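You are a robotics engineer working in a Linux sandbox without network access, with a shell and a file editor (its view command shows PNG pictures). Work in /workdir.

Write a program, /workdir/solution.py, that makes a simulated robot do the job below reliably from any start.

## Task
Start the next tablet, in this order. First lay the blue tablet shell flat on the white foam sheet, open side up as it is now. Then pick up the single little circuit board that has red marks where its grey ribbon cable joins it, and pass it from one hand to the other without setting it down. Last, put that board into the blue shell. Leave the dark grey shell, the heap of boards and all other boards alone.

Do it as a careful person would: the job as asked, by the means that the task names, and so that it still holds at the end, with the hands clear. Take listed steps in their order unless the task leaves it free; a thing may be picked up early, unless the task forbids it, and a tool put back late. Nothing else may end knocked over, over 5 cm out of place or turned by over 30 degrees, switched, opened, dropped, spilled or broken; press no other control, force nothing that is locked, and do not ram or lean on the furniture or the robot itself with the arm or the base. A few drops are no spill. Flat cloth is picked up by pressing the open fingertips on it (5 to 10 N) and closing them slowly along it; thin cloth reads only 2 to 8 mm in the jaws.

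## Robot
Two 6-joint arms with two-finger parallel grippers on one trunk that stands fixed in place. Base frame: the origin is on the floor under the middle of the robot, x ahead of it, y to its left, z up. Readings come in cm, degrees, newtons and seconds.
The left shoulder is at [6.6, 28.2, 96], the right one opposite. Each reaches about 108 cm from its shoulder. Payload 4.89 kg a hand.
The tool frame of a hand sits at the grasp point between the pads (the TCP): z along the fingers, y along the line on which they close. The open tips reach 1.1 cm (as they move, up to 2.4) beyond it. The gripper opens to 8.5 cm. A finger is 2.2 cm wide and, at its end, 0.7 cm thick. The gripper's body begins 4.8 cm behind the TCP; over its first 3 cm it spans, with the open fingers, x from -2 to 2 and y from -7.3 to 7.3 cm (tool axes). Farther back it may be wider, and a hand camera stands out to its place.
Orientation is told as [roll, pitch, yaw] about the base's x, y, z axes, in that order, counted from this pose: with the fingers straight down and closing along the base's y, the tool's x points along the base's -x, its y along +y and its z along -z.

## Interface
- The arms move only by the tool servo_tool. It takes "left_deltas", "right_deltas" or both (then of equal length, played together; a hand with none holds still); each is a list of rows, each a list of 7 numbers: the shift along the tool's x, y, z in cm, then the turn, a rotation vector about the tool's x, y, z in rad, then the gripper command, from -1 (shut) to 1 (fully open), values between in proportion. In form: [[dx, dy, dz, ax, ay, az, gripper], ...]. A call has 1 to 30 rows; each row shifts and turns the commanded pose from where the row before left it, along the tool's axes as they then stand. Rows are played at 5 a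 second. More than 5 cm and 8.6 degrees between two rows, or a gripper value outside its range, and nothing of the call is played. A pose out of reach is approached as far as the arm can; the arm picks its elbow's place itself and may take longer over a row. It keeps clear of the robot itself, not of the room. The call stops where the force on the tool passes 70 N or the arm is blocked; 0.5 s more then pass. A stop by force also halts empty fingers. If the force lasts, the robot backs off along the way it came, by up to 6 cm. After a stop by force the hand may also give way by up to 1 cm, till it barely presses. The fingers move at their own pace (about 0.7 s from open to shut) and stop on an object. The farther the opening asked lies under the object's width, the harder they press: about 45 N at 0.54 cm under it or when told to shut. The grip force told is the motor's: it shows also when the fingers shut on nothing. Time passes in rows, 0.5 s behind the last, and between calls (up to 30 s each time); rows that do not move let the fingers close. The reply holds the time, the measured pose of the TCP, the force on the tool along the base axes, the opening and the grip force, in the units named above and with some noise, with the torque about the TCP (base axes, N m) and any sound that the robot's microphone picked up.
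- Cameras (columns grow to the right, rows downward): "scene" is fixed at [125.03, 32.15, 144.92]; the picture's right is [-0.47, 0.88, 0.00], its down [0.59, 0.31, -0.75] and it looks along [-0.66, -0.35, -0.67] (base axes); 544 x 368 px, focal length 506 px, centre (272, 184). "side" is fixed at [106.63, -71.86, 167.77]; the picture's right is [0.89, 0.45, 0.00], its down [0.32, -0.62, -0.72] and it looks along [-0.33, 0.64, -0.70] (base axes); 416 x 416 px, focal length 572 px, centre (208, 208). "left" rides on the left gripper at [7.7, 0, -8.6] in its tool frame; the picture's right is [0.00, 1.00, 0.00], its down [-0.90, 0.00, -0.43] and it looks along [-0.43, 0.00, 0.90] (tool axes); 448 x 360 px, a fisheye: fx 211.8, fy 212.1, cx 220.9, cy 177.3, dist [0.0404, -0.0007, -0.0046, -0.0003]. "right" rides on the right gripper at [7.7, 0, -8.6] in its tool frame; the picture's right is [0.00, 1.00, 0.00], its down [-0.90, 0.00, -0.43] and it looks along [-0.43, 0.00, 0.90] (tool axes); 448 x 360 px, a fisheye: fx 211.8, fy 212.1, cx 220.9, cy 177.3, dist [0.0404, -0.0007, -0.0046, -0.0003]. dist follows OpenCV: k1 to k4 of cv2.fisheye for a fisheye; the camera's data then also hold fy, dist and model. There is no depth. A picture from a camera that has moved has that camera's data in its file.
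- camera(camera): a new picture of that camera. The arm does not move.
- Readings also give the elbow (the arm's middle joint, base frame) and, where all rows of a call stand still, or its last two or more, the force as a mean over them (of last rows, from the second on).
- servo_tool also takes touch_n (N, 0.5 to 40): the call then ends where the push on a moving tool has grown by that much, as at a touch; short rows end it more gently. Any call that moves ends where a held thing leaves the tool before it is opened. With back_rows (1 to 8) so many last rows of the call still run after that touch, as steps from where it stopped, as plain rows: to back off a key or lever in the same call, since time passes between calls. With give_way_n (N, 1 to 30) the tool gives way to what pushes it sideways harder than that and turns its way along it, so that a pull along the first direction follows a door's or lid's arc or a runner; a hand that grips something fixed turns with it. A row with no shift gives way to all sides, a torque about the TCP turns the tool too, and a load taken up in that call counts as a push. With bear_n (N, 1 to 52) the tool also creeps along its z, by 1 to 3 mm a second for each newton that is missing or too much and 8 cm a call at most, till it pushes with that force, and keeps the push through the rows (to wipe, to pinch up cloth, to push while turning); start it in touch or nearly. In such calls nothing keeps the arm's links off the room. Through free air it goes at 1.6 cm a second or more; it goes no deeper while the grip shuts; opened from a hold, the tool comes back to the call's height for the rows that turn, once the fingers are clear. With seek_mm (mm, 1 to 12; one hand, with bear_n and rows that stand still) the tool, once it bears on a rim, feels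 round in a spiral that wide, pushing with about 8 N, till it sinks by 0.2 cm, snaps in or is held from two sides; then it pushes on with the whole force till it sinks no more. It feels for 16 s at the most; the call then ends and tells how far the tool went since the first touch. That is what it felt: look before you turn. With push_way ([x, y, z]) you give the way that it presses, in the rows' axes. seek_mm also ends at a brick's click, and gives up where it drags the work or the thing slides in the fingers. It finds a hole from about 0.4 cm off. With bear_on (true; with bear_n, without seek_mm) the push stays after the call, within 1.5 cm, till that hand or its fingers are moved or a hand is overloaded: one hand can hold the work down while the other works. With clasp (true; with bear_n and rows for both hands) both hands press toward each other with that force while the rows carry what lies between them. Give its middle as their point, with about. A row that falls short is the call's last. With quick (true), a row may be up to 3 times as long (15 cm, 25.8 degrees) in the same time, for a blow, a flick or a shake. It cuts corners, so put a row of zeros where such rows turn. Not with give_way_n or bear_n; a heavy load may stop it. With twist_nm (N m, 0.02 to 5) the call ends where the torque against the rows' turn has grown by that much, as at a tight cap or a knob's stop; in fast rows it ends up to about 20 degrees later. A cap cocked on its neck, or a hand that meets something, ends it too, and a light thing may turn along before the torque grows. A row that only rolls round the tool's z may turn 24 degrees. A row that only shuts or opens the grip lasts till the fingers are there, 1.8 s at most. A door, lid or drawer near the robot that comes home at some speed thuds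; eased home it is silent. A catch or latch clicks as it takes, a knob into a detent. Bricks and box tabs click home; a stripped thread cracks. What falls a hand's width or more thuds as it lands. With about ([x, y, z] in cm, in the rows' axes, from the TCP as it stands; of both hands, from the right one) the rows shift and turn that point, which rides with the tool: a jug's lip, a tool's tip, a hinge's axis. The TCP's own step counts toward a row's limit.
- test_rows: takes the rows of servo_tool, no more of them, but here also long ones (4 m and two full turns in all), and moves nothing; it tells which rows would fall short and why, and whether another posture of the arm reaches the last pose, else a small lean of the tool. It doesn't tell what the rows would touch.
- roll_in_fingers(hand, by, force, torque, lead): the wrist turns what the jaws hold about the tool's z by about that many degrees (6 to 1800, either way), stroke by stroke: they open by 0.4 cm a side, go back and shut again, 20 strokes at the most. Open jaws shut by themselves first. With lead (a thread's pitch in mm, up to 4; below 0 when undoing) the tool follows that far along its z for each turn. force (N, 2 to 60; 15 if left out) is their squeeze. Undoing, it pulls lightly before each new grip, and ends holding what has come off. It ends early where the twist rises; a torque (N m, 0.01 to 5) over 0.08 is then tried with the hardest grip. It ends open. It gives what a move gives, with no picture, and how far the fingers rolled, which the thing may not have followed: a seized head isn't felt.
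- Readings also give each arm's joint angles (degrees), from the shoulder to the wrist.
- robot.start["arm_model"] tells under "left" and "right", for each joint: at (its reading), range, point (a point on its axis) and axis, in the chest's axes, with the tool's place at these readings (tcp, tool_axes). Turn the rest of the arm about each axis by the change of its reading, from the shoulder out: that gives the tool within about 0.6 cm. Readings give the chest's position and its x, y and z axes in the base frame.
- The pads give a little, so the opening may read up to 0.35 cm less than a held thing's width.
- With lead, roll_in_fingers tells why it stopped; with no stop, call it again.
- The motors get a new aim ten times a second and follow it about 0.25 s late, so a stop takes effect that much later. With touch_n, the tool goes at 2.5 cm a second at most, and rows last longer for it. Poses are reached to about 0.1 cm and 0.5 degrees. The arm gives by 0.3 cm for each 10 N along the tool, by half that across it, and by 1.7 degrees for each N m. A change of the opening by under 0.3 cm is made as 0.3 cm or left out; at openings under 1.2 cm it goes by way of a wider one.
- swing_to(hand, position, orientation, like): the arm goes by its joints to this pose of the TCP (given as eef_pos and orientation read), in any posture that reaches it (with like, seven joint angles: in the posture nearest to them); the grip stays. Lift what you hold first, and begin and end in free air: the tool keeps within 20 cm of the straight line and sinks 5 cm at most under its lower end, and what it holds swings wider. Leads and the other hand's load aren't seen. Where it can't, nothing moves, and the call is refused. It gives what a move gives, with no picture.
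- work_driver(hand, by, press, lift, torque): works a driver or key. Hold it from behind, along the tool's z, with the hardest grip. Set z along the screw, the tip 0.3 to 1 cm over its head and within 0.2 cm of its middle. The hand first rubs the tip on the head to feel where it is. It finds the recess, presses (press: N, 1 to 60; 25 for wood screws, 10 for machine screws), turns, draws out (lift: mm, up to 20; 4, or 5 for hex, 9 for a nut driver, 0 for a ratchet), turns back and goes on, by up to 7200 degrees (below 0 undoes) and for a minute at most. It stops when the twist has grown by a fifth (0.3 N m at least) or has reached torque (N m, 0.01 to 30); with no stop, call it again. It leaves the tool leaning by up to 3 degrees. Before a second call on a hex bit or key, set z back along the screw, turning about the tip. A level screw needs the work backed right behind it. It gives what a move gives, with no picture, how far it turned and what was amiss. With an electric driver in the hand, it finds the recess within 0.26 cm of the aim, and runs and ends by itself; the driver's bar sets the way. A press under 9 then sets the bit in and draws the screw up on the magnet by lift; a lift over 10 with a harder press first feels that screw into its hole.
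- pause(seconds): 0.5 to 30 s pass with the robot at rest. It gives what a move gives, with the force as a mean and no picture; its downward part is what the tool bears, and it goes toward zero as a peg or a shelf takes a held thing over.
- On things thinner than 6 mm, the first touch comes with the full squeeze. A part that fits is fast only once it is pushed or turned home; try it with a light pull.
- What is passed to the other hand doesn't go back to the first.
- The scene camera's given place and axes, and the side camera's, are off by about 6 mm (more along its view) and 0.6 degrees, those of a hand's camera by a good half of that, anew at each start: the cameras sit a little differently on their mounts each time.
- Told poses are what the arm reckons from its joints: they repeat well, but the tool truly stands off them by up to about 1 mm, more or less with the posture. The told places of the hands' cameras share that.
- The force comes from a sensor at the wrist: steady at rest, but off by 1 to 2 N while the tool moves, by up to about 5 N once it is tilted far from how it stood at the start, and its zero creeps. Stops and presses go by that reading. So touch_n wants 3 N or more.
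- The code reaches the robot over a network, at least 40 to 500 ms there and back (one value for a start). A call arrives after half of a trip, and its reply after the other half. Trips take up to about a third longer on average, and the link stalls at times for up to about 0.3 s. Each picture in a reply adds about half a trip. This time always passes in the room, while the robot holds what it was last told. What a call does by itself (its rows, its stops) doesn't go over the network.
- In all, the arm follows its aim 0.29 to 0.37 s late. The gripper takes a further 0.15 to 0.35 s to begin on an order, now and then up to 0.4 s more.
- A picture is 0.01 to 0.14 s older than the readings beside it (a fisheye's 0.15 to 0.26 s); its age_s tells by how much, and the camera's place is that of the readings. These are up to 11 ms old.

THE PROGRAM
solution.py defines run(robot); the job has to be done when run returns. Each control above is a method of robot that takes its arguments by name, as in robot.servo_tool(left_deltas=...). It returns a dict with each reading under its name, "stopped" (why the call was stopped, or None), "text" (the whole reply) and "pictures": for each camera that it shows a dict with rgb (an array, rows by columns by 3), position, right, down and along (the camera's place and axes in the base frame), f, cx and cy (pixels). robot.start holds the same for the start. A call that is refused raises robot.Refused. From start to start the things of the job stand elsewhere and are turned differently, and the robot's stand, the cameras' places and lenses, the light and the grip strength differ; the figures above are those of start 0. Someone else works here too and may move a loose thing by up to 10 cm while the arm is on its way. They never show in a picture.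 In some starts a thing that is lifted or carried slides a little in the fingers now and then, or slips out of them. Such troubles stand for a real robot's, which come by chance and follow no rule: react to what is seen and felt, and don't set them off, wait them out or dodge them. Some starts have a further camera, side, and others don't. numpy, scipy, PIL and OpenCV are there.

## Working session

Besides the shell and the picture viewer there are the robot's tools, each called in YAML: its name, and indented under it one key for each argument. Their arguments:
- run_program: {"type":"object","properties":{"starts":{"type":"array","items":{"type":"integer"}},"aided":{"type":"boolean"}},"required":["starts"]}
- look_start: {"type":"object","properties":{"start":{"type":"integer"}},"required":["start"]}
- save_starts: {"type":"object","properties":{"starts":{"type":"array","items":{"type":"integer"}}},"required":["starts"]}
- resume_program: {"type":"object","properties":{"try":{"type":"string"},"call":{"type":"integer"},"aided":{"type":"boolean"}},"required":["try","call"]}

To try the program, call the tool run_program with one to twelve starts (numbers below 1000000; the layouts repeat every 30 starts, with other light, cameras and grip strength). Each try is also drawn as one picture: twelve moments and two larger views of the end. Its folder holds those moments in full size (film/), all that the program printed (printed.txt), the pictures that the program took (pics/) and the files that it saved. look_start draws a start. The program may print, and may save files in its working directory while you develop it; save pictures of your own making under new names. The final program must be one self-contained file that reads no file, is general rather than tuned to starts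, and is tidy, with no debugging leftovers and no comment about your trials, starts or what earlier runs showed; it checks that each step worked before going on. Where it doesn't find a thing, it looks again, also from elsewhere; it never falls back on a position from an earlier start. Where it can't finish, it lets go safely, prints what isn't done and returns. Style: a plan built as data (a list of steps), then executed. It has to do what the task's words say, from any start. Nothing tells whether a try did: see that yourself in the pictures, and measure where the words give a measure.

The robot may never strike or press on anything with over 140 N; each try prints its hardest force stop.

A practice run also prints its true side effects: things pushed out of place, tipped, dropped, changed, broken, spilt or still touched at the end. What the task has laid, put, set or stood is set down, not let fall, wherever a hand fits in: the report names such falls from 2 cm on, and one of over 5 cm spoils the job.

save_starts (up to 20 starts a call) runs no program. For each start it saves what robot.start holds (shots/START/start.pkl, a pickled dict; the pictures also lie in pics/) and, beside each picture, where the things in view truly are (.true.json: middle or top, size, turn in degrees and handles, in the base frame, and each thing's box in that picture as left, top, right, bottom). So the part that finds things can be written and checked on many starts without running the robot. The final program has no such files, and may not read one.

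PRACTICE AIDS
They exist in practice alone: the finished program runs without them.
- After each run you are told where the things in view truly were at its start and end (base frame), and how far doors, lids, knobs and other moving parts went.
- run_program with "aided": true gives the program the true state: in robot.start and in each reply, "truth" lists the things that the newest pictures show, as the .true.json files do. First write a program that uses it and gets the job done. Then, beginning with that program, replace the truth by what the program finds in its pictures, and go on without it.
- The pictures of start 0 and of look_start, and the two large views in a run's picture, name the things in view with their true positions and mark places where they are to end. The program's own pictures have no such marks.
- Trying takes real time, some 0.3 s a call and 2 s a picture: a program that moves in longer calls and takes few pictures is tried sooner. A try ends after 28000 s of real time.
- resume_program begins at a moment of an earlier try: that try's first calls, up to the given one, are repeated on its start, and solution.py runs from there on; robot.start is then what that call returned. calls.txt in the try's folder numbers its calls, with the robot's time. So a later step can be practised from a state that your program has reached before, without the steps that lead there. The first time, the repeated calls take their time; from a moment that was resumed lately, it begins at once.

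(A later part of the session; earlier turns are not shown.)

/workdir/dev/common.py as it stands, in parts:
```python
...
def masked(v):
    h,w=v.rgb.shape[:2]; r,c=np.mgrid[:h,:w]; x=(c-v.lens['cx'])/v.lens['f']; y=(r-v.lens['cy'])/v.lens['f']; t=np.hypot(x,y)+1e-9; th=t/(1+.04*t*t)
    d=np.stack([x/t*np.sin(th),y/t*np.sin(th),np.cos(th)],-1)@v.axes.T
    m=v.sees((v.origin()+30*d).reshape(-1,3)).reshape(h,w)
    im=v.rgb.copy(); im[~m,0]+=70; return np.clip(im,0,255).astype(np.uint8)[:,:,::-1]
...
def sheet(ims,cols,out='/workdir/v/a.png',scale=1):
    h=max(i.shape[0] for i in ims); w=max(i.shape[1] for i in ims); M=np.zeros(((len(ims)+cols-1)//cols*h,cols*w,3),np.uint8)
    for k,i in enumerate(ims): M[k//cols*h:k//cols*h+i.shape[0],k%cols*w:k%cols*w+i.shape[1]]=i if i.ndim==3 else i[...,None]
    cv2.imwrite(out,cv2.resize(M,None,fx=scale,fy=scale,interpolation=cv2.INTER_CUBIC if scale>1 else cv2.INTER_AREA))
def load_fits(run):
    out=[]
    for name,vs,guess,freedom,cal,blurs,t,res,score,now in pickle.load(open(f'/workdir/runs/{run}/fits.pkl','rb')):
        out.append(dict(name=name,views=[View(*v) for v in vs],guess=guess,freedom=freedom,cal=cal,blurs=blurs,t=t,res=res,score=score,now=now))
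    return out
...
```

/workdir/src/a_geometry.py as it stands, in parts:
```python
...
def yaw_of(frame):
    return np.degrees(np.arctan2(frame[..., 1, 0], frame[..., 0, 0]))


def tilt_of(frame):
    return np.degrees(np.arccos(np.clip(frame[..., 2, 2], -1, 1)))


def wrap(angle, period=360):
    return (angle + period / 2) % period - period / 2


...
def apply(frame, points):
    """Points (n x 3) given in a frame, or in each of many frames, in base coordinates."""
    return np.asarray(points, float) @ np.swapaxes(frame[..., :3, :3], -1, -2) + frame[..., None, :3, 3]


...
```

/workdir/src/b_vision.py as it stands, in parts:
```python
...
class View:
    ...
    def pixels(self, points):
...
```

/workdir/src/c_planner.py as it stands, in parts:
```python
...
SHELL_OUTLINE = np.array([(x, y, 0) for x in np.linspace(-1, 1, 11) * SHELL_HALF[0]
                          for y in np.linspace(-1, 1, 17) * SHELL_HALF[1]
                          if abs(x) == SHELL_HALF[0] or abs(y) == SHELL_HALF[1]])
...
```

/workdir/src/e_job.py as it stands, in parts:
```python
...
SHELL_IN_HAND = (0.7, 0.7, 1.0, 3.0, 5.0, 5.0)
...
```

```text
truly, at the end (base frame, cm): tablet shell middle [92.1, -2.8, 76.5], turned 91.0 degrees; foam sheet middle [92.1, -3.3, 76.0], its own corners [[76.8, 6.4, 76.1], [78.9, -12.3, 76.1], [107.4, -13.0, 75.8], [105.3, 5.8, 75.8]], 100% lying open; returned board middle [87.3, -4.0, 76.5], turned 16.0 degrees; screw shaker middle [64.0, 38.5, 77.5], turned -70.0 degrees; cover tray middle [69.0, -53.2, 94.4], turned 91.0 degrees; earth cord middle [65.8, -14.7, 76.2]; foam tray middle [69.4, -53.6, 90.3], turned -89.0 degrees; ribbon cable middle [72.4, -32.6, 76.7], turned to -0.7 degrees (shut 0.0, open 120.0); ribbon cable middle [72.2,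 -33.6, 76.1], turned to -0.4 degrees (shut 0.0, open 120.0); ribbon cable middle [75.4, -28.8, 77.5], turned to -8.6 degrees (shut 0.0, open 120.0); ribbon cable middle [73.7, -33.8, 76.8], turned to -2.8 degrees (shut 0.0, open 120.0); ribbon cable middle [73.6, -30.8, 76.1], turned to -0.9 degrees (shut 0.0, open 120.0); ribbon cable middle [74.1, -32.9, 76.8], turned to -3.1 degrees (shut 0.0, open 120.0); sponge middle [67.0, -6.0, 77.6]; ribbon cable middle [75.7, -33.2, 77.3], turned to 0.8 degrees (shut 0.0, open 120.0); ribbon cable middle [75.2, -33.4, 77.0], turned to 0.9 degrees (shut 0.0, open 120.0)
truly, parts that move: ribbon cable turns from 0 (shut) to 120 (open) degrees: 2 at the start, 2 to 2.2 on the way, 2.2 at the end; ribbon cable turns from 0 (shut) to 120 (open) degrees: 8.3 at the start, 8.3 to 8.8 on the way, 8.8 at the end; tweezer leg turns from 0 (shut) to 3 (open) degrees: -0 at the start, -0 to -0 on the way, -0 at the end; ribbon cable turns from 0 (shut) to 120 (open) degrees: -8.6 at the start, -8.6 to -8.6 on the way, -8.6 at the end; ribbon cable turns from 0 (shut) to 120 (open) degrees: -0.7 at the start, -0.7 to -0.7 on the way, -0.7 at the end; ribbon cable turns from 0 (shut) to 120 (open) degrees: -0.9 at the start, -0.9 to -0.9 on the way, -0.9 at the end; ribbon cable turns from 0 (shut) to 120 (open) degrees: -0.4 at the start, -0.4 to -0.4 on the way, -0.4 at the end; ribbon cable turns from 0 (shut) to 120 (open) degrees: -2.8 at the start, -2.8 to -2.8 on the way, -2.8 at the end
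Done: the shell lies on the foam, and the board, passed from hand to hand, lies in the shell.

start 17: the program ran to its end; ended at 184 s after 84 calls; force stops 0; side effects: none; picture: runs/013_start17/film.png
truly, at the start (base frame, cm): tablet shell middle [81.0, 15.6, 76.4], turned -82.0 degrees; foam sheet middle [97.1, -8.3, 76.0], its own corners [[81.8, 1.4, 76.1], [83.9, -17.3, 76.1], [112.4, -18.0, 75.8], [110.3, 0.8, 75.8]], 100% lying open; returned board middle [72.0, -11.0, 79.4], turned 90.0 degrees; screw shaker middle [69.0, 33.5, 77.5], turned -70.0 degrees; ribbon cable middle [72.0, -6.4, 79.2], turned to 2.0 degrees (shut 0.0, open 120.0); sponge middle [72.0, -11.0, 77.6]; earth cord middle [70.8, -19.7, 76.2]; emergency stop middle [93.1, 41.5, 84.6], slid to 0.0 (shut 0.0, open 0.6); ribbon cable middle [72.0, 0.1, 78.5], turned to 8.3 degrees (shut 0.0, open 120.0); belt stop button middle [92.5, 49.7, 82.2], slid to -0.0 (shut 0.0, open 0.4); strap snap middle [80.2, -18.2, 77.0], turned 134.0 degrees; wrist strap middle [82.8, -20.9, 77.1], its own corners [[80.4, -18.7, 76.1], [80.7, -18.4, 76.1], [80.7, -18.4, 78.2], [80.5, -18.7, 78.2]], 17% lying open; belt start button middle [92.5, 54.7, 82.2], slid to -0.0 (shut 0.0, open 0.4); steel bracket middle [74.9, -47.4, 96.6], turned -115.0 degrees; belt speed dial middle [98.9, 48.5, 82.5], turned to 0.0 degrees (shut 0.0, open 90.0); ribbon cable middle [80.4, -33.8, 77.5], turned to -8.6 degrees (shut 0.0, open 120.0)
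truly, at the end (base frame, cm): tablet shell middle [97.4, -7.8, 76.5], turned -92.0 degrees; foam sheet middle [97.1, -8.3, 76.0], its own corners [[81.8, 1.4, 76.1], [83.9, -17.4, 76.1], [112.4, -17.9, 75.8], [110.3, 0.8, 75.8]], 100% lying open; returned board middle [92.6, -8.7, 76.5], turned 14.0 degrees; screw shaker middle [69.0, 33.5, 77.5], turned -70.0 degrees; tweezers middle [71.8, -52.4, 96.9], turned -56.0 degrees; earth cord middle [70.8, -19.7, 76.2]; sponge middle [72.0, -11.0, 77.6]; ribbon cable middle [77.4, -37.6, 76.7], turned to -0.7 degrees (shut 0.0, open 120.0); cover tray middle [74.0, -58.2, 94.4], turned 91.0 degrees; ribbon cable middle [77.2, -38.6, 76.1], turned to -0.4 degrees (shut 0.0, open 120.0); ribbon cable middle [80.4, -33.8, 77.5], turned to -8.6 degrees (shut 0.0, open 120.0); strap snap middle [80.2, -18.2, 77.0], turned 134.0 degrees; ribbon cable middle [78.6, -35.8, 76.1], turned to -0.9 degrees (shut 0.0, open 120.0); ribbon cable middle [79.1, -37.9, 76.8], turned to -3.1 degrees (shut 0.0, open 120.0); ribbon cable middle [78.7, -38.8, 76.8], turned to -2.8 degrees (shut 0.0, open 120.0); ribbon cable middle [80.2, -38.4, 77.0], turned to 0.9 degrees (shut 0.0, open 120.0)
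truly, parts that move: ribbon cable turns from 0 (shut) to 120 (open) degrees: 2 at the start, 2 to 2 on the way, 2 at the end; emergency stop slides from 0 (shut) to 6 (open) mm: 0 at the start, 0 to 0 on the way, 0 at the end; ribbon cable turns from 0 (shut) to 120 (open) degrees: 8.3 at the start, 8.3 to 8.7 on the way, 8.7 at the end; belt stop button slides from 0 (shut) to 4 (open) mm: -0 at the start, -0 to -0 on the way, -0 at the end; belt start button slides from 0 (shut) to 4 (open) mm: -0 at the start, -0 to -0 on the way, -0 at the end; belt speed dial turns from 0 (shut) to 90 (open) degrees: 0 at the start, 0 to 0 on the way, 0 at the end; ribbon cable turns from 0 (shut) to 120 (open) degrees: -8.6 at the start, -8.6 to -8.6 on the way, -8.6 at the end; tweezer leg turns from 0 (shut) to 3 (open) degrees: -0 at the start, -0 to -0 on the way, -0 at the end
Done: the shell lies on the foam, and the board, passed from hand to hand, lies in the shell.

start 18: the program ran to its end; ended at 186 s after 85 calls; force stops 0; side effects: none; picture: runs/013_start18/film.png
truly, at the start (base frame, cm): tablet shell middle [71.1, 4.8, 76.4], turned 95.0 degrees; foam sheet middle [97.1, -13.3, 76.0], its own corners [[81.8, -3.6, 76.1], [83.9, -22.3, 76.1], [112.4, -23.0, 75.8], [110.3, -4.2, 75.8]], 100% lying open; returned board middle [72.0, -16.0, 79.4], turned 90.0 degrees; earth cord middle [70.8, -24.7, 76.2]; sponge middle [72.0, -16.0, 77.6]; ribbon cable middle [72.0, -11.4, 79.2], turned to 2.0 degrees (shut 0.0, open 120.0); steel bracket middle [74.9, -52.4, 96.6], turned -115.0 degrees; ribbon cable middle [72.0, -4.9, 78.5], turned to 8.3 degrees (shut 0.0, open 120.0); strap snap middle [80.2, -23.2, 77.0], turned 134.0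 degrees; screw shaker middle [69.0, 28.5, 77.5], turned -70.0 degrees; tweezer leg middle [71.5, -57.4, 96.9], turned to -0.0 degrees (shut 0.0, open 3.0); wrist strap middle [82.8, -25.9, 77.1], its own corners [[80.4, -23.7, 76.1], [80.7, -23.4, 76.1], [80.7, -23.4, 78.2], [80.5, -23.7, 78.2]], 17% lying open; ribbon cable middle [80.4, -38.8, 77.5], turned to -8.6 degrees (shut 0.0, open 120.0); tweezers middle [71.8, -57.4, 96.9], turned -56.0 degrees; ribbon cable middle [77.4, -42.6, 76.7], turned to -0.7 degrees (shut 0.0, open 120.0); ribbon cable middle [78.6, -40.8, 76.1], turned to -0.9 degrees (shut 0.0, open 120.0)
truly, at the end (base frame, cm): tablet shell middle [97.0, -12.4, 76.5], turned 90.0 degrees; foam sheet middle [97.1, -13.3, 76.0], its own corners [[81.8, -3.6, 76.1], [83.9, -22.3, 76.1], [112.4, -23.0, 75.8], [110.3, -4.2, 75.8]], 100% lying open; returned board middle [92.3, -13.4, 76.5], turned 14.0 degrees; screw shaker middle [69.0, 28.5, 77.5], turned -70.0 degrees; earth cord middle [70.8, -24.7, 76.2]; sponge middle [72.0, -15.7, 77.6]; steel bracket middle [74.9, -52.4, 96.6], turned -115.0 degrees; tweezers middle [71.8, -57.4, 96.9], turned -56.0 degrees; strap snap middle [80.2, -23.2, 77.0], turned 134.0 degrees; ribbon cable middle [77.4, -42.6, 76.7], turned to -0.7 degrees (shut 0.0, open 120.0); ribbon cable middle [80.4, -38.8, 77.5], turned to -8.6 degrees (shut 0.0, open 120.0); wrist strap middle [82.8, -25.9, 77.1], its own corners [[80.4, -23.7, 76.1], [80.7, -23.4, 76.1], [80.7, -23.4, 78.2], [80.5, -23.7, 78.2]], 17% lying open; ribbon cable middle [78.6, -40.8, 76.1], turned to -0.9 degrees (shut 0.0, open 120.0); ribbon cable middle [77.2, -43.6, 76.1], turned to -0.4 degrees (shut 0.0, open 120.0); ribbon cable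 middle [79.1, -42.9, 76.8], turned to -3.1 degrees (shut 0.0, open 120.0); ribbon cable middle [78.7, -43.8, 76.8], turned to -2.8 degrees (shut 0.0, open 120.0)
truly, parts that move: ribbon cable turns from 0 (shut) to 120 (open) degrees: 2 at the start, 2 to 2.2 on the way, 2.2 at the end; ribbon cable turns from 0 (shut) to 120 (open) degrees: 8.3 at the start, 8.3 to 8.8 on the way, 8.8 at the end; tweezer leg turns from 0 (shut) to 3 (open) degrees: -0 at the start, -0 to -0 on the way, -0 at the end; ribbon cable turns from 0 (shut) to 120 (open) degrees: -8.6 at the start, -8.6 to -8.6 on the way, -8.6 at the end; ribbon cable turns from 0 (shut) to 120 (open) degrees: -0.7 at the start, -0.7 to -0.7 on the way, -0.7 at the end; ribbon cable turns from 0 (shut) to 120 (open) degrees: -0.9 at the start, -0.9 to -0.9 on the way, -0.9 at the end; emergency stop slides from 0 (shut) to 6 (open) mm: 0 at the start, 0 to 0 on the way, 0 at the end; belt stop button slides from 0 (shut) to 4 (open) mm: -0 at the start, -0 to -0 on the way, -0 at the end
Done: the shell lies on the foam, and the board, passed from hand to hand, lies in the shell.
```

```bash
cd /workdir && grep -vE "fit (BOARD|FOAM) [1-9] .*79.5|cam (scene|side)" runs/013_start11/log.txt | awk '/lay the shell/{p=1} /=== +find/{p=0} /pick up the board/{p=1} /pass the board/{p=0} p' | grep -v " cam " | sed -E 's/stopped in row ([0-9]+) \((left|right) hand\): the /STOP\1 /; s/ +/ /g' | cut -c1-200
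```

```text
 73.5 === lay the shell on the foam
 73.5 LEG right spot 0 lean 12 [ 71.43 3.06 176.31] [ 97.25 -13.33 270.28] edge 60.0 clut 1.8
 84.0 #32 right 30 [64.43, 5.82, 85.76] [0.0, -11.6, -93.9] F [-1.3, 0.6, 0.3] o 2.01 
 85.2 #33 right 1 [64.45, 5.81, 85.75] [0.0, -11.5, -93.8] F [-1.5, 0.8, 0.1] o 2.01 
 85.2 fit SHELL 1 [ 71.45 3.19 76.35 176.13 0. 0. ] score 0.92 seen 0.84 ERR [ 0.15 -0.11 -0.05 0.13 0. ] 
 89.1 #35 right 12 {'touch_n': 8} [64.42, 5.9, 80.7] [-0.1, -12.3, -93.8] F [-1.4, 1.0, 0.2] o 2.01 
 89.1 fit SHELL 1 [ 71.55 3.2 76.35 176.36 0. 0. ] score 0.89 seen 0.69 ERR [ 0.25 -0.1 -0.05 0.36 0. ] 
 91.5 #37 right 4 {'touch_n': 8} [64.43, 5.84, 79.28] [0.3, -11.9, -93.9] F [-1.0, 0.7, 0.1] o 2.01 
 93.8 #38 right 9 {'touch_n': 4} [64.47, 5.85, 78.71] [0.3, -11.9, -93.9] F [-0.3, 0.2, 1.4] o 2.01 STOP7 force on the to 
 96.2 #39 right 4 [64.47, 5.85, 78.73] [0.3, -11.9, -93.9] F [-0.2, 0.4, 0.6] o 0.42 shell([71.4, 3.3, 76.4], 176.0, 0, [76.0, 76.7])
 101.7 #40 right 23 [67.07, 2.93, 79.22] [0.1, -11.8, -18.9] F [-0.6, 0.9, -0.8] o 0.19 shell([71.7, 8.9, 76.5], -111.0, 1, [76.0, 76.9])
 103.5 #41 right 4 [67.04, 2.93, 82.19] [0.0, -11.9, -18.9] F [-1.5, 1.3, -0.5] o 0.19 shell([71.4, 8.8, 78.0], -109.0, 12, [76.0, 79.9])
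 103.5 fit SHELL 1 [ 71.33 8.96 79.9 -104.88 17.01 -1.04] score 0.40 seen 0.56 ERR [-0.07 0.16 1.9 4.12 5.05] 
 109.7 #43 right 30 {'touch_n': 4} [67.07, 2.93, 79.1] [0.0, -11.8, -18.9] F [-0.7, 0.9, 1.3] o 0.19 STOP23 force on the t shell([71.4, 9.0, 76.4], -109.0, 0, [76.0, 76.8])
 111.0 #44 right 2 [67.05, 2.91, 79.18] [0.0, -11.8, -18.9] F [-1.5, 0.4, -0.7] o 0.19 
 113.4 #45 right 4 [67.05, 2.9, 79.18] [0.5, -12.1, -19.0] F [-0.8, 0.2, -0.3] o 2.01 shell([71.4, 9.0, 76.4], -109.0, 0, [76.0, 76.7])
 115.2 #46 right 4 [67.04, 2.91, 82.18] [0.5, -12.0, -19.0] F [-0.6, 0.3, 0.0] o 2.01 
 115.2 !!! Setback('the blue shell is not where it was expected')
 142.2 === lay the shell on the foam
 142.2 LEG right spot 0 lean 12 [ 71.72 8.93 -108.46] [ 97.24 -13.36 -89.74] edge 60.0 clut 4.4
 150.2 #61 right 19 [67.27, 2.85, 85.71] [0.1, -11.9, -18.7] F [-1.1, 1.2, 0.1] o 2.01 
 150.2 fit SHELL 1 [ 71.44 9.11 76.35 -108.29 0. 0. ] score 0.93 seen 0.86 ERR [ 0.04 0.11 -0.05 0.71 0. ] 
 154.1 #63 right 12 {'touch_n': 8} [67.15, 2.89, 80.68] [-0.1, -12.2, -18.2] F [-0.1, 0.5, 0.8] o 2.01 
 154.1 fit SHELL 1 [ 71.5 9.15 76.35 -108.09 0. 0. ] score 0.83 seen 0.69 ERR [ 0.1 0.15 -0.05 0.91 0. ] 
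 156.5 #65 right 4 {'touch_n': 8} [67.11, 2.97, 79.25] [-0.1, -12.2, -18.2] F [-1.2, 0.8, 0.7] o 2.01 
 158.9 #66 right 9 {'touch_n': 4} [67.13, 3.01, 78.73] [-0.1, -12.1, -18.2] F [-1.7, -0.2, 1.0] o 2.01 STOP8 force on the to shell([71.4, 9.0, 76.4], -109.0, 0, [76.0, 76.8])
 161.1 #67 right 4 [67.13, 3.02, 78.74] [-0.1, -12.1, -18.2] F [-1.5, 1.1, 0.1] o 0.46 shell([71.4, 9.0, 76.4], -109.0, 0, [76.0, 76.7])
 162.9 #68 right 4 [67.11, 2.97, 82.16] [-0.2, -12.1, -18.2] F [-1.6, 0.4, -0.8] o 0.42 shell([71.4, 9.0, 79.7], -109.0, 1, [79.2, 80.2])
 162.9 fit SHELL 1 [ 71.51 9.39 78.88 -103.62 7.39 -2.71] score 0.88 seen 0.63 ERR [ 0.11 0.39 -0.82 5.38 6.87] 
 167.1 #70 right 30 [76.84, 1.25, 83.89] [-7.4, -14.8, -17.5] F [-1.6, 1.2, 0.3] o 0.0 STOP15 held thing lef shell([78.8, 6.3, 76.5], -112.0, 0, [76.0, 76.9])
 168.9 #71 right 4 [76.87, 1.23, 86.91] [-7.3, -14.9, -17.5] F [-0.9, 1.2, -1.0] o 0.0 
 168.9 !!! Setback('the right arm stopped: STOP15 held thing left the tool; the commanded pose is now the measured one')
 197.8 === lay the shell on the foam
 197.8 LEG right spot 1 lean 0 [ 79.02 6.22 -112.03] [ 97.22 -13.37 -89.46] edge 60.0 clut 3.8
 206.3 #85 right 19 [71.22, 1.58, 85.51] [-0.2, -0.1, -21.7] F [-0.1, 0.6, 0.5] o 1.98 
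 206.3 fit SHELL 1 [ 78.84 6.38 76.35 -112.55 0. 0. ] score 0.90 seen 0.66 ERR [ 0.04 0.08 -0.15 -0.55 0. ] 
 210.3 #87 right 12 {'touch_n': 8} [70.98, 1.85, 80.5] [0.3, 0.1, -22.5] F [-0.9, 0.2, 0.4] o 1.98 
 210.3 fit SHELL 1 [ 78.7 6.53 76.35 -112.66 0. 0. ] score 0.83 seen 0.58 ERR [-0.1 0.23 -0.15 -0.66 0. ] 
 212.6 #89 right 4 {'touch_n': 8} [70.88, 2.02, 79.05] [0.3, 0.1, -23.0] F [-1.6, 0.6, 0.6] o 1.98 
 214.9 #90 right 9 {'touch_n': 4} [70.85, 2.03, 78.59] [0.3, 0.1, -23.0] F [-1.2, 0.9, 1.6] o 1.98 STOP7 force on the to 
 217.0 #91 right 4 [70.84, 2.03, 78.61] [0.3, 0.0, -22.9] F [-1.0, -0.2, -0.2] o 0.42 shell([78.9, 6.3, 76.5], -113.0, 0, [76.0, 76.9])
 218.8 #92 right 4 [70.85, 2.02, 82.1] [0.2, 0.2, -23.0] F [-1.4, 0.2, -1.5] o 0.46 shell([78.9, 6.2, 79.9], -114.0, 1, [79.4, 80.4])
 218.8 fit SHELL 1 [ 78.79 6. 79.91 -113.42 4.05 0.28] score 0.90 seen 0.44 ERR [-0.11 -0.2 0.01 0.58 3.06] 
 226.2 #94 right 30 [87.54, -11.33, 82.55] [-4.0, 0.4, -1.2] F [-1.9, 1.2, -0.5] o 0.0 STOP30 held thing lef shell([92.3, -3.1, 76.5], -92.0, 1, [76.0, 77.1])
 227.9 #95 right 4 [87.55, -11.33, 85.58] [-4.0, 0.4, -1.2] F [-1.1, 0.5, -0.6] o 0.0 
 227.9 !!! Setback('the right arm stopped: STOP30 held thing left the tool; the commanded pose is now the measured one')
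 254.2 === lay the shell on the foam
 254.2 LEG right spot 4 lean 0 [ 92.51 -3.3 -92.5 ] [ 97.14 -13.37 -89.25] edge 60.0 clut 5.7
 259.8 #110 right 7 [80.83, -2.76, 85.47] [0.0, 0.2, 87.0] F [-1.4, -0.1, 0.7] o 2.01 
 259.8 fit SHELL 1 [ 92.84 -3.17 76.35 -91.13 0. 0. ] score 0.87 seen 0.94 ERR [ 0.54 -0.07 -0.15 0.87 -1. ] 
 263.6 #112 right 11 {'touch_n': 8} [81.05, -2.97, 80.46] [0.0, 0.2, 89.0] F [-0.6, -0.4, -0.2] o 2.01 
 263.6 fit SHELL 1 [ 92.67 -3.06 76.35 -89.68 0. 0. ] score 0.81 seen 0.76 ERR [ 0.37 0.04 -0.15 2.32 -1. ] 
 266.0 #114 right 4 {'touch_n': 8} [81.04, -3.11, 79.06] [0.0, -0.3, 90.4] F [-1.4, -0.3, 0.1] o 2.01 
 268.1 #115 right 9 {'touch_n': 4} [81.06, -3.11, 78.68] [0.0, -0.3, 90.4] F [-0.9, 0.1, 1.2] o 2.01 STOP7 force on the to shell([92.4, -3.1, 76.5], -92.0, 1, [76.0, 77.0])
 270.3 #116 right 4 [81.06, -3.11, 78.66] [0.0, -0.2, 90.4] F [-1.4, -0.1, 1.8] o 0.19 shell([92.8, -2.6, 76.5], -90.0, 1, [76.0, 77.1])
 272.1 #117 right 4 [81.01, -3.12, 82.19] [0.1, -0.3, 90.4] F [-1.1, 0.3, -1.5] o 0.19 shell([92.7, -2.6, 79.4], -90.0, 3, [78.3, 80.4])
 272.1 fit SHELL 1 [ 92.71 -2.76 79.26 -89.8 2.86 -2.09] score 0.90 seen 0.68 ERR [ 0.01 -0.16 -0.04 0.2 0.54] 
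 276.7 #119 right 15 [85.42, -13.74, 82.29] [-2.1, 2.4, 90.9] F [-1.2, 0.9, -0.6] o 0.19 shell([97.2, -13.3, 79.8], -89.0, 4, [78.7, 80.9])
 276.7 fit SHELL 1 [ 96.3 -13.92 80.43 -89.09 -2.82 -0.65] score 0.90 seen 0.67 ERR [-0.9 -0.62 0.73 -0.09 -1.1 ] 
 279.8 #121 right 7 [86.18, -13.23, 79.57] [-2.7, -0.2, 90.9] F [-1.8, 0.2, -0.1] o 0.19 shell([98.0, -12.7, 77.1], -89.0, 1, [76.4, 77.8])
 282.5 #122 right 19 {'touch_n': 4} [86.19, -13.19, 78.77] [-2.7, -0.5, 90.8] F [-1.5, -0.1, 1.8] o 0.19 STOP10 force on the t shell([98.0, -12.6, 76.6], -89.0, 0, [76.2, 77.0])
 283.9 #123 right 2 [86.17, -13.21, 78.88] [-2.7, -0.4, 90.8] F [-1.3, -0.1, 1.2] o 0.19 shell([98.0, -12.6, 76.6], -89.0, 0, [76.2, 77.1])
 286.1 #124 right 4 [86.16, -13.21, 78.85] [-2.7, -0.4, 90.8] F [-1.0, 0.1, 0.6] o 2.01 shell([98.0, -12.6, 76.5], -89.0, 0, [76.2, 76.9])
 287.9 #125 right 4 [86.14, -13.2, 81.86] [-2.7, -0.4, 90.8] F [-1.2, -0.2, -0.8] o 2.01 
 289.7 #126 right 4 [86.16, -13.18, 87.0] [-2.7, -0.4, 90.8] F [-1.2, 0.4, -0.3] o 2.01 
 291.6 #127 right 5 [93.25, -9.54, 94.28] [-13.6, -6.1, 83.1] F [-1.4, 0.0, 0.5] o 8.51 
 291.6 fit FOAM_BORDER 1 [ 97.32 -13.25 76.05 0.34 0. 0. ] score 0.90 seen 1.00 ERR [0.22 0.05 0.05 0.34 0. ] 
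 291.6 fit SHELL 1 [ 98.03 -12.67 76.63 -88.91 0. 0. ] score 0.91 seen 1.00 ERR [ 0.03 -0.07 0.13 0.09 0. ] 
 291.6 === pick up the board
 296.5 #129 right 16 [74.01, -16.07, 87.07] [0.0, -0.2, -179.6] F [-0.8, 0.3, 0.1] o 6.0 
 299.8 #131 right 9 {'touch_n': 8} [74.09, -16.14, 83.05] [-0.3, 0.1, 179.8] F [-1.0, 0.1, -0.3] o 3.99 
 302.1 #133 right 4 {'touch_n': 8} [73.95, -16.14, 82.02] [0.4, 0.1, -179.6] F [-0.9, 1.1, -0.2] o 3.99 
 304.1 #134 right 5 [73.98, -16.13, 81.25] [-0.3, 0.2, -179.7] F [-0.6, -0.4, 3.0] o 4.03 board([72.0, -16.0, 79.3], 90.0, 1, [79.1, 79.5])
 306.7 #135 right 4 [74.0, -16.17, 81.23] [-0.1, -0.1, -179.7] F [-0.3, -0.2, 4.2] o 2.51 board([72.1, -16.2, 79.2], 91.0, 4, [78.9, 79.5]) sponge([72.1, -16.0, 77.7], None, None, None)
 309.1 #136 right 10 [73.87, -16.96, 82.61] [-18.2, 0.3, 172.4] F [-0.8, 0.4, -0.5] o 0.0 STOP8 held thing left board([72.0, -15.9, 79.4], 86.0, 0, [79.2, 79.5]) sponge([72.0, -16.0, 77.6], None, None
 310.9 #137 right 4 [73.86, -16.97, 85.64] [-18.3, 0.3, 172.4] F [-1.0, -0.4, -1.0] o 0.0 
 310.9 !!! Setback('the right arm stopped: STOP8 held thing left the tool; the commanded pose is now the measured one')
 346.6 === pick up the board
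 350.8 #152 right 13 [74.01, -16.18, 87.09] [0.0, -0.2, 175.7] F [-1.5, 0.8, 0.3] o 6.0 
 354.1 #154 right 9 {'touch_n': 8} [73.99, -16.3, 83.05] [0.0, 0.2, 174.8] F [-1.0, 0.0, 0.7] o 3.99 
 356.4 #156 right 4 {'touch_n': 8} [74.07, -16.25, 82.08] [0.0, 0.2, 175.8] F [-0.8, 0.1, 0.6] o 3.99 
 358.4 #157 right 5 [73.97, -16.22, 81.25] [0.0, 0.2, 175.8] F [-0.3, 0.5, 2.9] o 3.99 board([72.1, -16.0, 79.3], 85.0, 1, [79.2, 79.5])
 361.0 #158 right 4 [73.96, -16.2, 81.27] [-0.2, -0.1, 175.8] F [-0.6, 1.5, 3.4] o 2.51 board([72.1, -16.1, 79.3], 87.0, 3, [79.0, 79.6]) sponge([72.0, -16.0, 77.7], None, None, None)
 363.9 #159 right 10 [73.69, -17.2, 82.72] [-22.2, -0.2, 166.3] F [-0.9, 0.0, -0.3] o 2.51 board([72.0, -16.1, 80.9], 77.0, 23, [80.2, 81.6]) sponge([72.0, -16.3, 77.6], None, None, None)
```

```bash
cd /workdir && awk '/lay the shell/{p=1} /=== +find/{p=0} /pick up the board/{p=0} p' runs/013_start12/log.txt | grep -v " cam " | sed -E 's/stopped in row ([0-9]+) \((left|right) hand\): the /STOP\1 /; s/ +/ /g' | cut -c1-200
```

```text
 70.0 === lay the shell on the foam
 70.0 LEG right spot 0 lean 0 [ 64.86 4.87 157.11] [ 92.32 -13.37 269.96] edge 54.5 clut 3.1
 80.4 #32 right 30 [61.23, 9.18, 87.53] [0.7, 0.4, -100.9] F [0.4, -1.6, -0.4] o 2.05 
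 82.0 #33 right 4 [59.32, 10.4, 85.57] [0.1, 0.0, -112.9] F [0.4, -1.0, 0.6] o 2.05 
 82.0 fit SHELL 1 [ 64.85 4.78 76.35 157. 0. 0. ] score 0.91 seen 0.71 ERR [ 0.15 -0.32 -0.05 0. 0. ] 
 85.8 #35 right 12 {'touch_n': 8} [59.36, 10.15, 80.46] [0.1, 0.0, -112.9] F [-0.3, -1.2, 0.0] o 2.05 
 85.8 fit SHELL 1 [ 64.92 4.95 76.35 156.84 0. 0. ] score 0.89 seen 0.63 ERR [ 0.22 -0.15 -0.05 -0.16 0. ] 
 87.9 #37 right 4 {'touch_n': 8} [59.46, 10.37, 79.15] [-0.4, 0.2, -113.4] F [-0.1, -0.3, -0.8] o 2.05 
 89.9 #38 right 9 {'touch_n': 4} [59.45, 10.38, 78.55] [-0.3, 0.2, -113.4] F [0.1, -1.2, 0.9] o 2.05 STOP6 force on the to 
 92.0 #39 right 4 [59.45, 10.38, 78.56] [-0.3, 0.2, -113.3] F [0.3, -0.9, 0.1] o 0.42 shell([64.8, 5.0, 76.4], 156.0, 0, [76.0, 76.7])
 98.7 #40 right 29 [61.03, 2.12, 79.09] [-0.5, 0.1, -8.2] F [0.1, 0.2, 0.2] o 0.46 shell([64.9, 8.7, 76.6], -99.0, 2, [76.0, 77.3])
 100.3 #41 right 4 [61.04, 2.22, 82.03] [0.0, 0.2, -7.6] F [-0.1, -0.4, -1.8] o 0.46 shell([64.8, 8.8, 79.6], -99.0, 2, [78.9, 80.2])
 100.3 fit SHELL 1 [ 64.91 9.44 78.28 -91.84 8.07 -6.38] score 0.87 seen 0.55 ERR [ 0.11 0.64 -1.32 7.16 8.28] 
 104.7 #43 right 30 [70.97, 1.65, 84.11] [-7.6, -6.8, -11.5] F [0.6, -0.9, -0.4] o 0.0 STOP16 held thing lef shell([72.5, 6.5, 76.4], -104.0, 0, [76.0, 76.7])
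 106.3 #44 right 4 [70.96, 1.64, 87.09] [-7.5, -6.9, -11.5] F [0.2, -0.8, -1.1] o 0.0 
 106.3 !!! Setback('the right arm stopped: STOP16 held thing left the tool; the commanded pose is now the measured one')
 130.7 === lay the shell on the foam
 130.7 LEG right spot 4 lean 0 [ 72.76 6.45 -103.97] [ 92.32 -13.39 -89.91] edge 54.5 clut 4.8
 137.7 #58 right 12 [61.35, 9.25, 85.55] [-0.2, -0.1, 76.1] F [0.1, -0.1, 0.6] o 2.01 
 137.7 fit SHELL 1 [ 73. 6.45 76.35 -103.53 0. 0. ] score 0.94 seen 0.92 ERR [ 0.5 -0.05 -0.05 0.47 0. ] 
 141.4 #60 right 12 {'touch_n': 8} [61.6, 9.16, 80.49] [0.3, -0.3, 76.1] F [-0.7, -0.9, -0.6] o 2.01 
 141.4 fit SHELL 1 [ 72.82 6.56 76.35 -102.42 0. 0. ] score 0.89 seen 0.76 ERR [ 0.32 0.06 -0.05 1.58 0. ] 
 143.5 #62 right 4 {'touch_n': 8} [61.4, 9.07, 79.15] [0.1, 0.1, 77.6] F [0.6, -0.9, -0.7] o 2.01 
 145.5 #63 right 9 {'touch_n': 4} [61.38, 9.1, 78.55] [0.1, 0.1, 77.6] F [0.2, -1.0, 1.1] o 2.01 STOP6 force on the to 
 148.0 #64 right 4 [61.38, 9.1, 78.56] [0.1, 0.1, 77.6] F [-0.1, -1.6, 0.4] o 0.19 shell([72.9, 6.8, 76.4], -102.0, 0, [76.0, 76.8])
 149.7 #65 right 4 [61.41, 9.12, 82.1] [0.1, 0.1, 77.6] F [-0.1, 0.1, -0.5] o 0.0 shell([72.5, 6.9, 76.4], -102.0, 0, [76.0, 76.7])
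 149.7 fit SHELL 1 [ 72.58 6.88 76.63 -102.54 0.24 1.4 ] score 0.96 seen 0.81 ERR [ 0.08 -0.02 0.23 -0.54 1.43] 
 151.1 #67 right 4 [61.39, 9.13, 82.36] [0.1, 0.1, 77.6] F [0.0, -0.6, -1.0] o 0.0 STOP1 held thing left 
 151.1 !!! Setback('the right arm stopped: STOP1 held thing left the tool; the commanded pose is now the measured one')
 180.4 === lay the shell on the foam
 180.4 LEG right spot 4 lean 0 [ 72.85 6.82 -102.21] [ 92.33 -13.38 -90.01] edge 54.5 clut 5.9
 186.9 #82 right 12 [61.46, 9.46, 85.62] [0.2, -0.3, 77.6] F [1.5, -1.4, 0.3] o 2.05 
 186.9 fit SHELL 1 [ 73.11 6.86 76.35 -101.68 0. 0. ] score 0.93 seen 0.93 ERR [ 0.61 -0.04 -0.05 0.32 0. ] 
 190.7 #84 right 12 {'touch_n': 8} [61.61, 9.19, 80.42] [-0.2, 0.0, 78.1] F [0.1, -0.8, 0.2] o 2.05 
 190.7 fit SHELL 1 [ 72.93 7.03 76.35 -101.4 0. 0. ] score 0.89 seen 0.77 ERR [ 0.43 0.13 -0.05 0.6 0. ] 
 192.8 #86 right 4 {'touch_n': 8} [61.44, 9.34, 79.15] [-0.2, -0.1, 78.6] F [0.0, -1.4, -0.1] o 2.05 
 195.1 #87 right 9 {'touch_n': 4} [61.43, 9.33, 78.54] [-0.2, 0.0, 78.6] F [0.6, -0.9, 1.1] o 2.05 STOP7 force on the to 
 197.3 #88 right 4 [61.43, 9.32, 78.55] [-0.2, -0.1, 78.6] F [0.8, -0.9, -0.2] o 0.19 shell([72.9, 7.1, 76.4], -101.0, 0, [76.0, 76.8])
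 199.0 #89 right 4 [61.53, 9.34, 82.0] [-0.1, -0.1, 78.6] F [0.0, -0.6, -1.0] o 0.19 shell([72.9, 7.1, 79.0], -101.0, 4, [77.8, 80.2])
 199.0 fit SHELL 1 [ 72.97 7.09 78.86 -101.55 1.17 -1.52] score 0.95 seen 0.69 ERR [ 0.07 -0.01 -0.14 -0.55 -2.08] 
 206.4 #91 right 30 [76.99, -0.64, 82.74] [-1.3, 1.2, 88.0] F [0.4, -0.5, -0.9] o 0.23 shell([88.7, -1.1, 79.8], -92.0, 4, [78.5, 81.1])
 210.9 #92 right 18 [80.66, -13.3, 82.79] [-1.5, 1.0, 90.4] F [0.7, 0.5, -0.9] o 0.23 shell([92.4, -13.2, 79.8], -90.0, 4, [78.5, 81.1])
 210.9 fit SHELL 1 [ 91.71 -13.58 80.3 -89.42 -1.51 -2.65] score 0.91 seen 0.70 ERR [-0.69 -0.38 0.5 -0.42 -0.95] 
 213.7 #94 right 7 [81.19, -13.08, 79.81] [-4.1, -0.2, 90.0] F [-0.5, -0.9, -1.2] o 0.23 shell([93.0, -13.0, 77.4], -90.0, 1, [76.7, 78.0])
 216.6 #95 right 20 {'touch_n': 4} [81.22, -13.11, 78.71] [-4.1, -0.1, 90.0] F [0.1, -0.9, 0.9] o 0.19 STOP11 force on the t shell([93.0, -13.0, 76.6], -90.0, 0, [76.2, 77.0])
 217.9 #96 right 2 [81.19, -13.12, 78.79] [-4.1, -0.2, 90.0] F [0.1, -1.0, -0.8] o 0.19 shell([93.0, -13.1, 76.6], -90.0, 0, [76.2, 77.0])
 220.0 #97 right 4 [81.2, -13.12, 78.8] [-4.1, -0.2, 90.0] F [-0.2, -1.2, -0.3] o 2.01 shell([93.0, -13.0, 76.5], -90.0, 0, [76.2, 76.9])
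 221.6 #98 right 4 [81.21, -13.11, 81.82] [-4.1, -0.2, 90.0] F [0.0, -1.0, -0.9] o 2.01 
 223.3 #99 right 4 [81.25, -13.12, 86.94] [-4.1, -0.2, 90.0] F [0.5, -0.3, -1.1] o 2.01 
 225.1 #100 right 5 [89.83, -9.13, 94.51] [-9.0, -4.3, 83.4] F [0.1, -1.7, -0.3] o 8.47 
 225.1 fit FOAM_BORDER 1 [ 92.37 -13.36 76.05 0.08 0. 0. ] score 0.88 seen 1.00 ERR [ 0.27 -0.06 0.05 0.08 0. ] 
 225.1 fit SHELL 1 [ 93.22 -13.11 76.63 -89.58 0. 0. ] score 0.89 seen 1.00 ERR [ 0.22 -0.11 0.13 0.42 0. ] 
```

```bash
cd /workdir && cat > dev/t1.py <<'EOF'
exec(open('/workdir/dev/common.py').read())
ims=[]
def outline(im,v,F,col):
    for pts in (SHELL_OUTLINE, np.array([(x,y,0) for x in np.linspace(-6.1,3.35,8) for y in (-7.1,6.55)])):
        for r,c in v.pixels(apply(F,pts)).T: cv2.circle(im,(int(round(c)),int(round(r))),1,col,-1)
for run,t in (('013_start11',162.9),('013_start12',100.3),('013_start11',276.7)):
    f=[f for f in load_fits(run) if abs(f['now']-t)<.06 and f['name']=='SHELL'][0]
    v=f['views'][0]; im=masked(v).copy(); outline(im,v,f['guess'],(0,255,0)); outline(im,v,f['res'],(0,0,255)); ims.append(im)
sheet(ims,3,scale=1.2)
# all in-hand fits
for run in sorted(glob.glob('runs/01[23]_*')):
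    for f in load_fits(run[5:]):
        if f['name']=='SHELL' and f['freedom']==SHELL_IN_HAND:
            t=f['t']; g=f['guess']; r=f['res']
            print(run[5:],'%5.1f'%f['now'],'guess',np.array([*(g[:3,3]-t['centre']),wrap(yaw_of(g)-t['yaw'])]).round(1),'fit',np.array([*(r[:3,3]-t['centre']),wrap(yaw_of(r)-t['yaw'])]).round(1),'tilt true',t['tilt'],'guess %.0f fit %.0f'%(tilt_of(g),tilt_of(r)),'%.2f'%f['score'])
EOF
python3 dev/t1.py
```

```text
012_start1 104.1 guess [ 0.   0.   0.3 -0. ] fit [-0.1  0.1 -0.1 -0.4] tilt true 3 guess 0 fit 2 0.96
012_start1 108.4 guess [-0.1  0.1  0.1 -0.2] fit [-0.1  0.  -0.3 -0. ] tilt true 5 guess 0 fit 2 0.97
012_start1 171.1 guess [-0.2  0.1  0.3  0.1] fit [-0.  -0.2 -0.4  0.2] tilt true 3 guess 0 fit 3 0.89
012_start1 178.5 guess [-0.1 -0.2 -0.3 -0.1] fit [-0.2 -0.7  0.1  0.2] tilt true 6 guess 0 fit 2 0.84
012_start2  93.6 guess [-0.1  0.2  1.   0.8] fit [ 0.1  0.1 -0.4  0.1] tilt true 8 guess 0 fit 4 0.96
012_start2 102.2 guess [ 0.1  0.1 -0.4  0.1] fit [-0.1 -0.3  0.  -0.2] tilt true 5 guess 0 fit 1 0.94
012_start3 103.2 guess [-0.4  0.2  1.4  2. ] fit [-0.1  0.2 -0.4  1.2] tilt true 11 guess 0 fit 5 0.91
012_start3 115.6 guess [-0.2  0.4  0.2  2.6] fit [-0.3 -0.4  0.1  1.7] tilt true 11 guess 0 fit 6 0.86
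012_start4  92.7 guess [-0.4  0.1  0.1 -0.1] fit [-0.3 -0.1  0.1 -0.3] tilt true 1 guess 0 fit 2 0.96
012_start4 101.2 guess [-0.3 -0.1  0.1  0.2] fit [-0.3 -0.4  0.4  1. ] tilt true 4 guess 0 fit 3 0.94
012_start5  89.6 guess [-0.4  0.3  1.4  1.9] fit [ 0.1 -0.3 -0.5 -0.4] tilt true 11 guess 0 fit 5 0.96
012_start5  98.5 guess [ 0.2 -0.2 -0.5 -0.4] fit [-0.  -0.5 -0.  -0.4] tilt true 6 guess 0 fit 2 0.94
012_start6  87.5 guess [-0.3  0.2  0.4  0.1] fit [-0.1 -0.1 -0.1  0.6] tilt true 2 guess 0 fit 3 0.92
012_start6  96.5 guess [-0.1  0.   0.3  1. ] fit [-0.4 -0.2 -0.   0.7] tilt true 8 guess 0 fit 5 0.87
013_start10  85.8 guess [-0.5  0.3  1.5  2.4] fit [-0.  -0.1 -0.4  0.7] tilt true 12 guess 0 fit 6 0.91
013_start10  94.6 guess [-0.   0.  -0.3  1.8] fit [-0.1 -0.1 -0.5  2.3] tilt true 7 guess 0 fit 1 0.84
013_start11 103.5 guess [0.  0.3 1.8 0.3] fit [-0.1  0.2  1.9  4.1] tilt true 12 guess 0 fit 17 0.40
013_start11 162.9 guess [0.1 0.1 0.1 0.9] fit [ 0.1  0.4 -0.8  5.4] tilt true 1 guess 0 fit 8 0.88
013_start11 218.8 guess [-0.2  0.3 -0.1  1.2] fit [-0.1 -0.2  0.   0.6] tilt true 1 guess 0 fit 4 0.90
013_start11 272.1 guess [-0.1 -0.5  0.6  0.3] fit [ 0.  -0.2 -0.   0.2] tilt true 3 guess 0 fit 4 0.90
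013_start11 276.7 guess [ 0.  -0.1  0.1 -0.2] fit [-0.9 -0.6  0.7 -0.1] tilt true 4 guess 0 fit 3 0.90
013_start12 100.3 guess [-0.   0.2  0.3  1.5] fit [ 0.1  0.6 -1.3  7.2] tilt true 2 guess 0 fit 10 0.87
013_start12 149.7 guess [ 0.4 -0.3  3.5 -0.4] fit [ 0.1 -0.   0.2 -0.5] tilt true 0 guess 0 fit 1 0.96
013_start12 199.0 guess [ 0.1 -0.1  0.8 -0.4] fit [ 0.1 -0.  -0.1 -0.6] tilt true 4 guess 0 fit 2 0.95
013_start12 210.9 guess [-0.  -0.   0.1 -0.7] fit [-0.7 -0.4  0.5 -0.4] tilt true 4 guess 0 fit 3 0.91
013_start13  90.4 guess [ 0.   0.1  0.2 -0.3] fit [ 0.  -0.1 -0.2  0. ] tilt true 1 guess 0 fit 5 0.91
013_start13 101.6 guess [-0.  -0.1 -0.2  0.7] fit [-0.3 -0.1 -0.1  1.4] tilt true 6 guess 0 fit 3 0.87
013_start14  91.1 guess [-0.2  0.2  0.7  0.7] fit [ 0.1 -0.5  0.2 -1.5] tilt true 6 guess 0 fit 4 0.91
013_start14  99.9 guess [ 0.1 -0.5  0.3 -0.7] fit [-0.3 -1.   0.8  1.1] tilt true 2 guess 0 fit 3 0.86
013_start15  90.5 guess [-0.5  0.1  0.4  0.8] fit [-0.2 -0.3 -0.1 -0.2] tilt true 4 guess 0 fit 2 0.95
013_start15  99.5 guess [-0.2 -0.2 -0.   0.4] fit [-0.4 -0.6  0.1  1.2] tilt true 6 guess 0 fit 2 0.93
013_start16  86.9 guess [-0.2 -0.1  0.2  0.2] fit [-0.1 -0.4 -0.2 -0.3] tilt true 2 guess 0 fit 5 0.97
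013_start16  95.1 guess [-0.  -0.5 -0.1 -0.7] fit [-0.2 -0.6  0.2 -1.3] tilt true 8 guess 0 fit 4 0.95
013_start17  86.9 guess [-0.2  0.1  0.4  0.5] fit [-0.2 -0.2 -0.  -0.1] tilt true 3 guess 1 fit 2 0.90
013_start17  95.7 guess [-0.3 -0.2  0.1  0.6] fit [-0.5 -0.6  0.4  2.1] tilt true 4 guess 0 fit 2 0.86
013_start18  85.8 guess [-0.3  0.3  1.7  1.3] fit [ 0.1  0.1 -0.4 -0.4] tilt true 12 guess 0 fit 6 0.96
013_start18  98.7 guess [ 0.1  0.1 -0.5  0. ] fit [-0.1 -0.6  0.1  0.6] tilt true 7 guess 0 fit 2 0.94
013_start7  84.1 guess [-0.2 -0.   0.2  0.1] fit [-0.1 -0.2 -0.2  0.5] tilt true 2 guess 0 fit 4 0.94
013_start7  91.2 guess [-0.1 -0.1 -0.2  0.9] fit [-0.3 -0.6 -0.   0.7] tilt true 7 guess 0 fit 1 0.93
013_start8  92.0 guess [-0.3  0.4  1.4  0.9] fit [-0.2  0.1 -0.2 -0.9] tilt true 12 guess 0 fit 7 0.95
013_start8 102.6 guess [-0.2  0.4  1.1  0.3] fit [ 0.1 -0.2 -0.3 -0.4] tilt true 14 guess 0 fit 7 0.95
013_start9 104.1 guess [0.1 0.1 0.2 0.9] fit [0.1 0.  0.4 0.7] tilt true 2 guess 0 fit 1 0.93
013_start9 113.8 guess [-0.   0.1  1.   0.7] fit [-0.2 -0.2  0.7  1.4] tilt true 5 guess 0 fit 6 0.89
```

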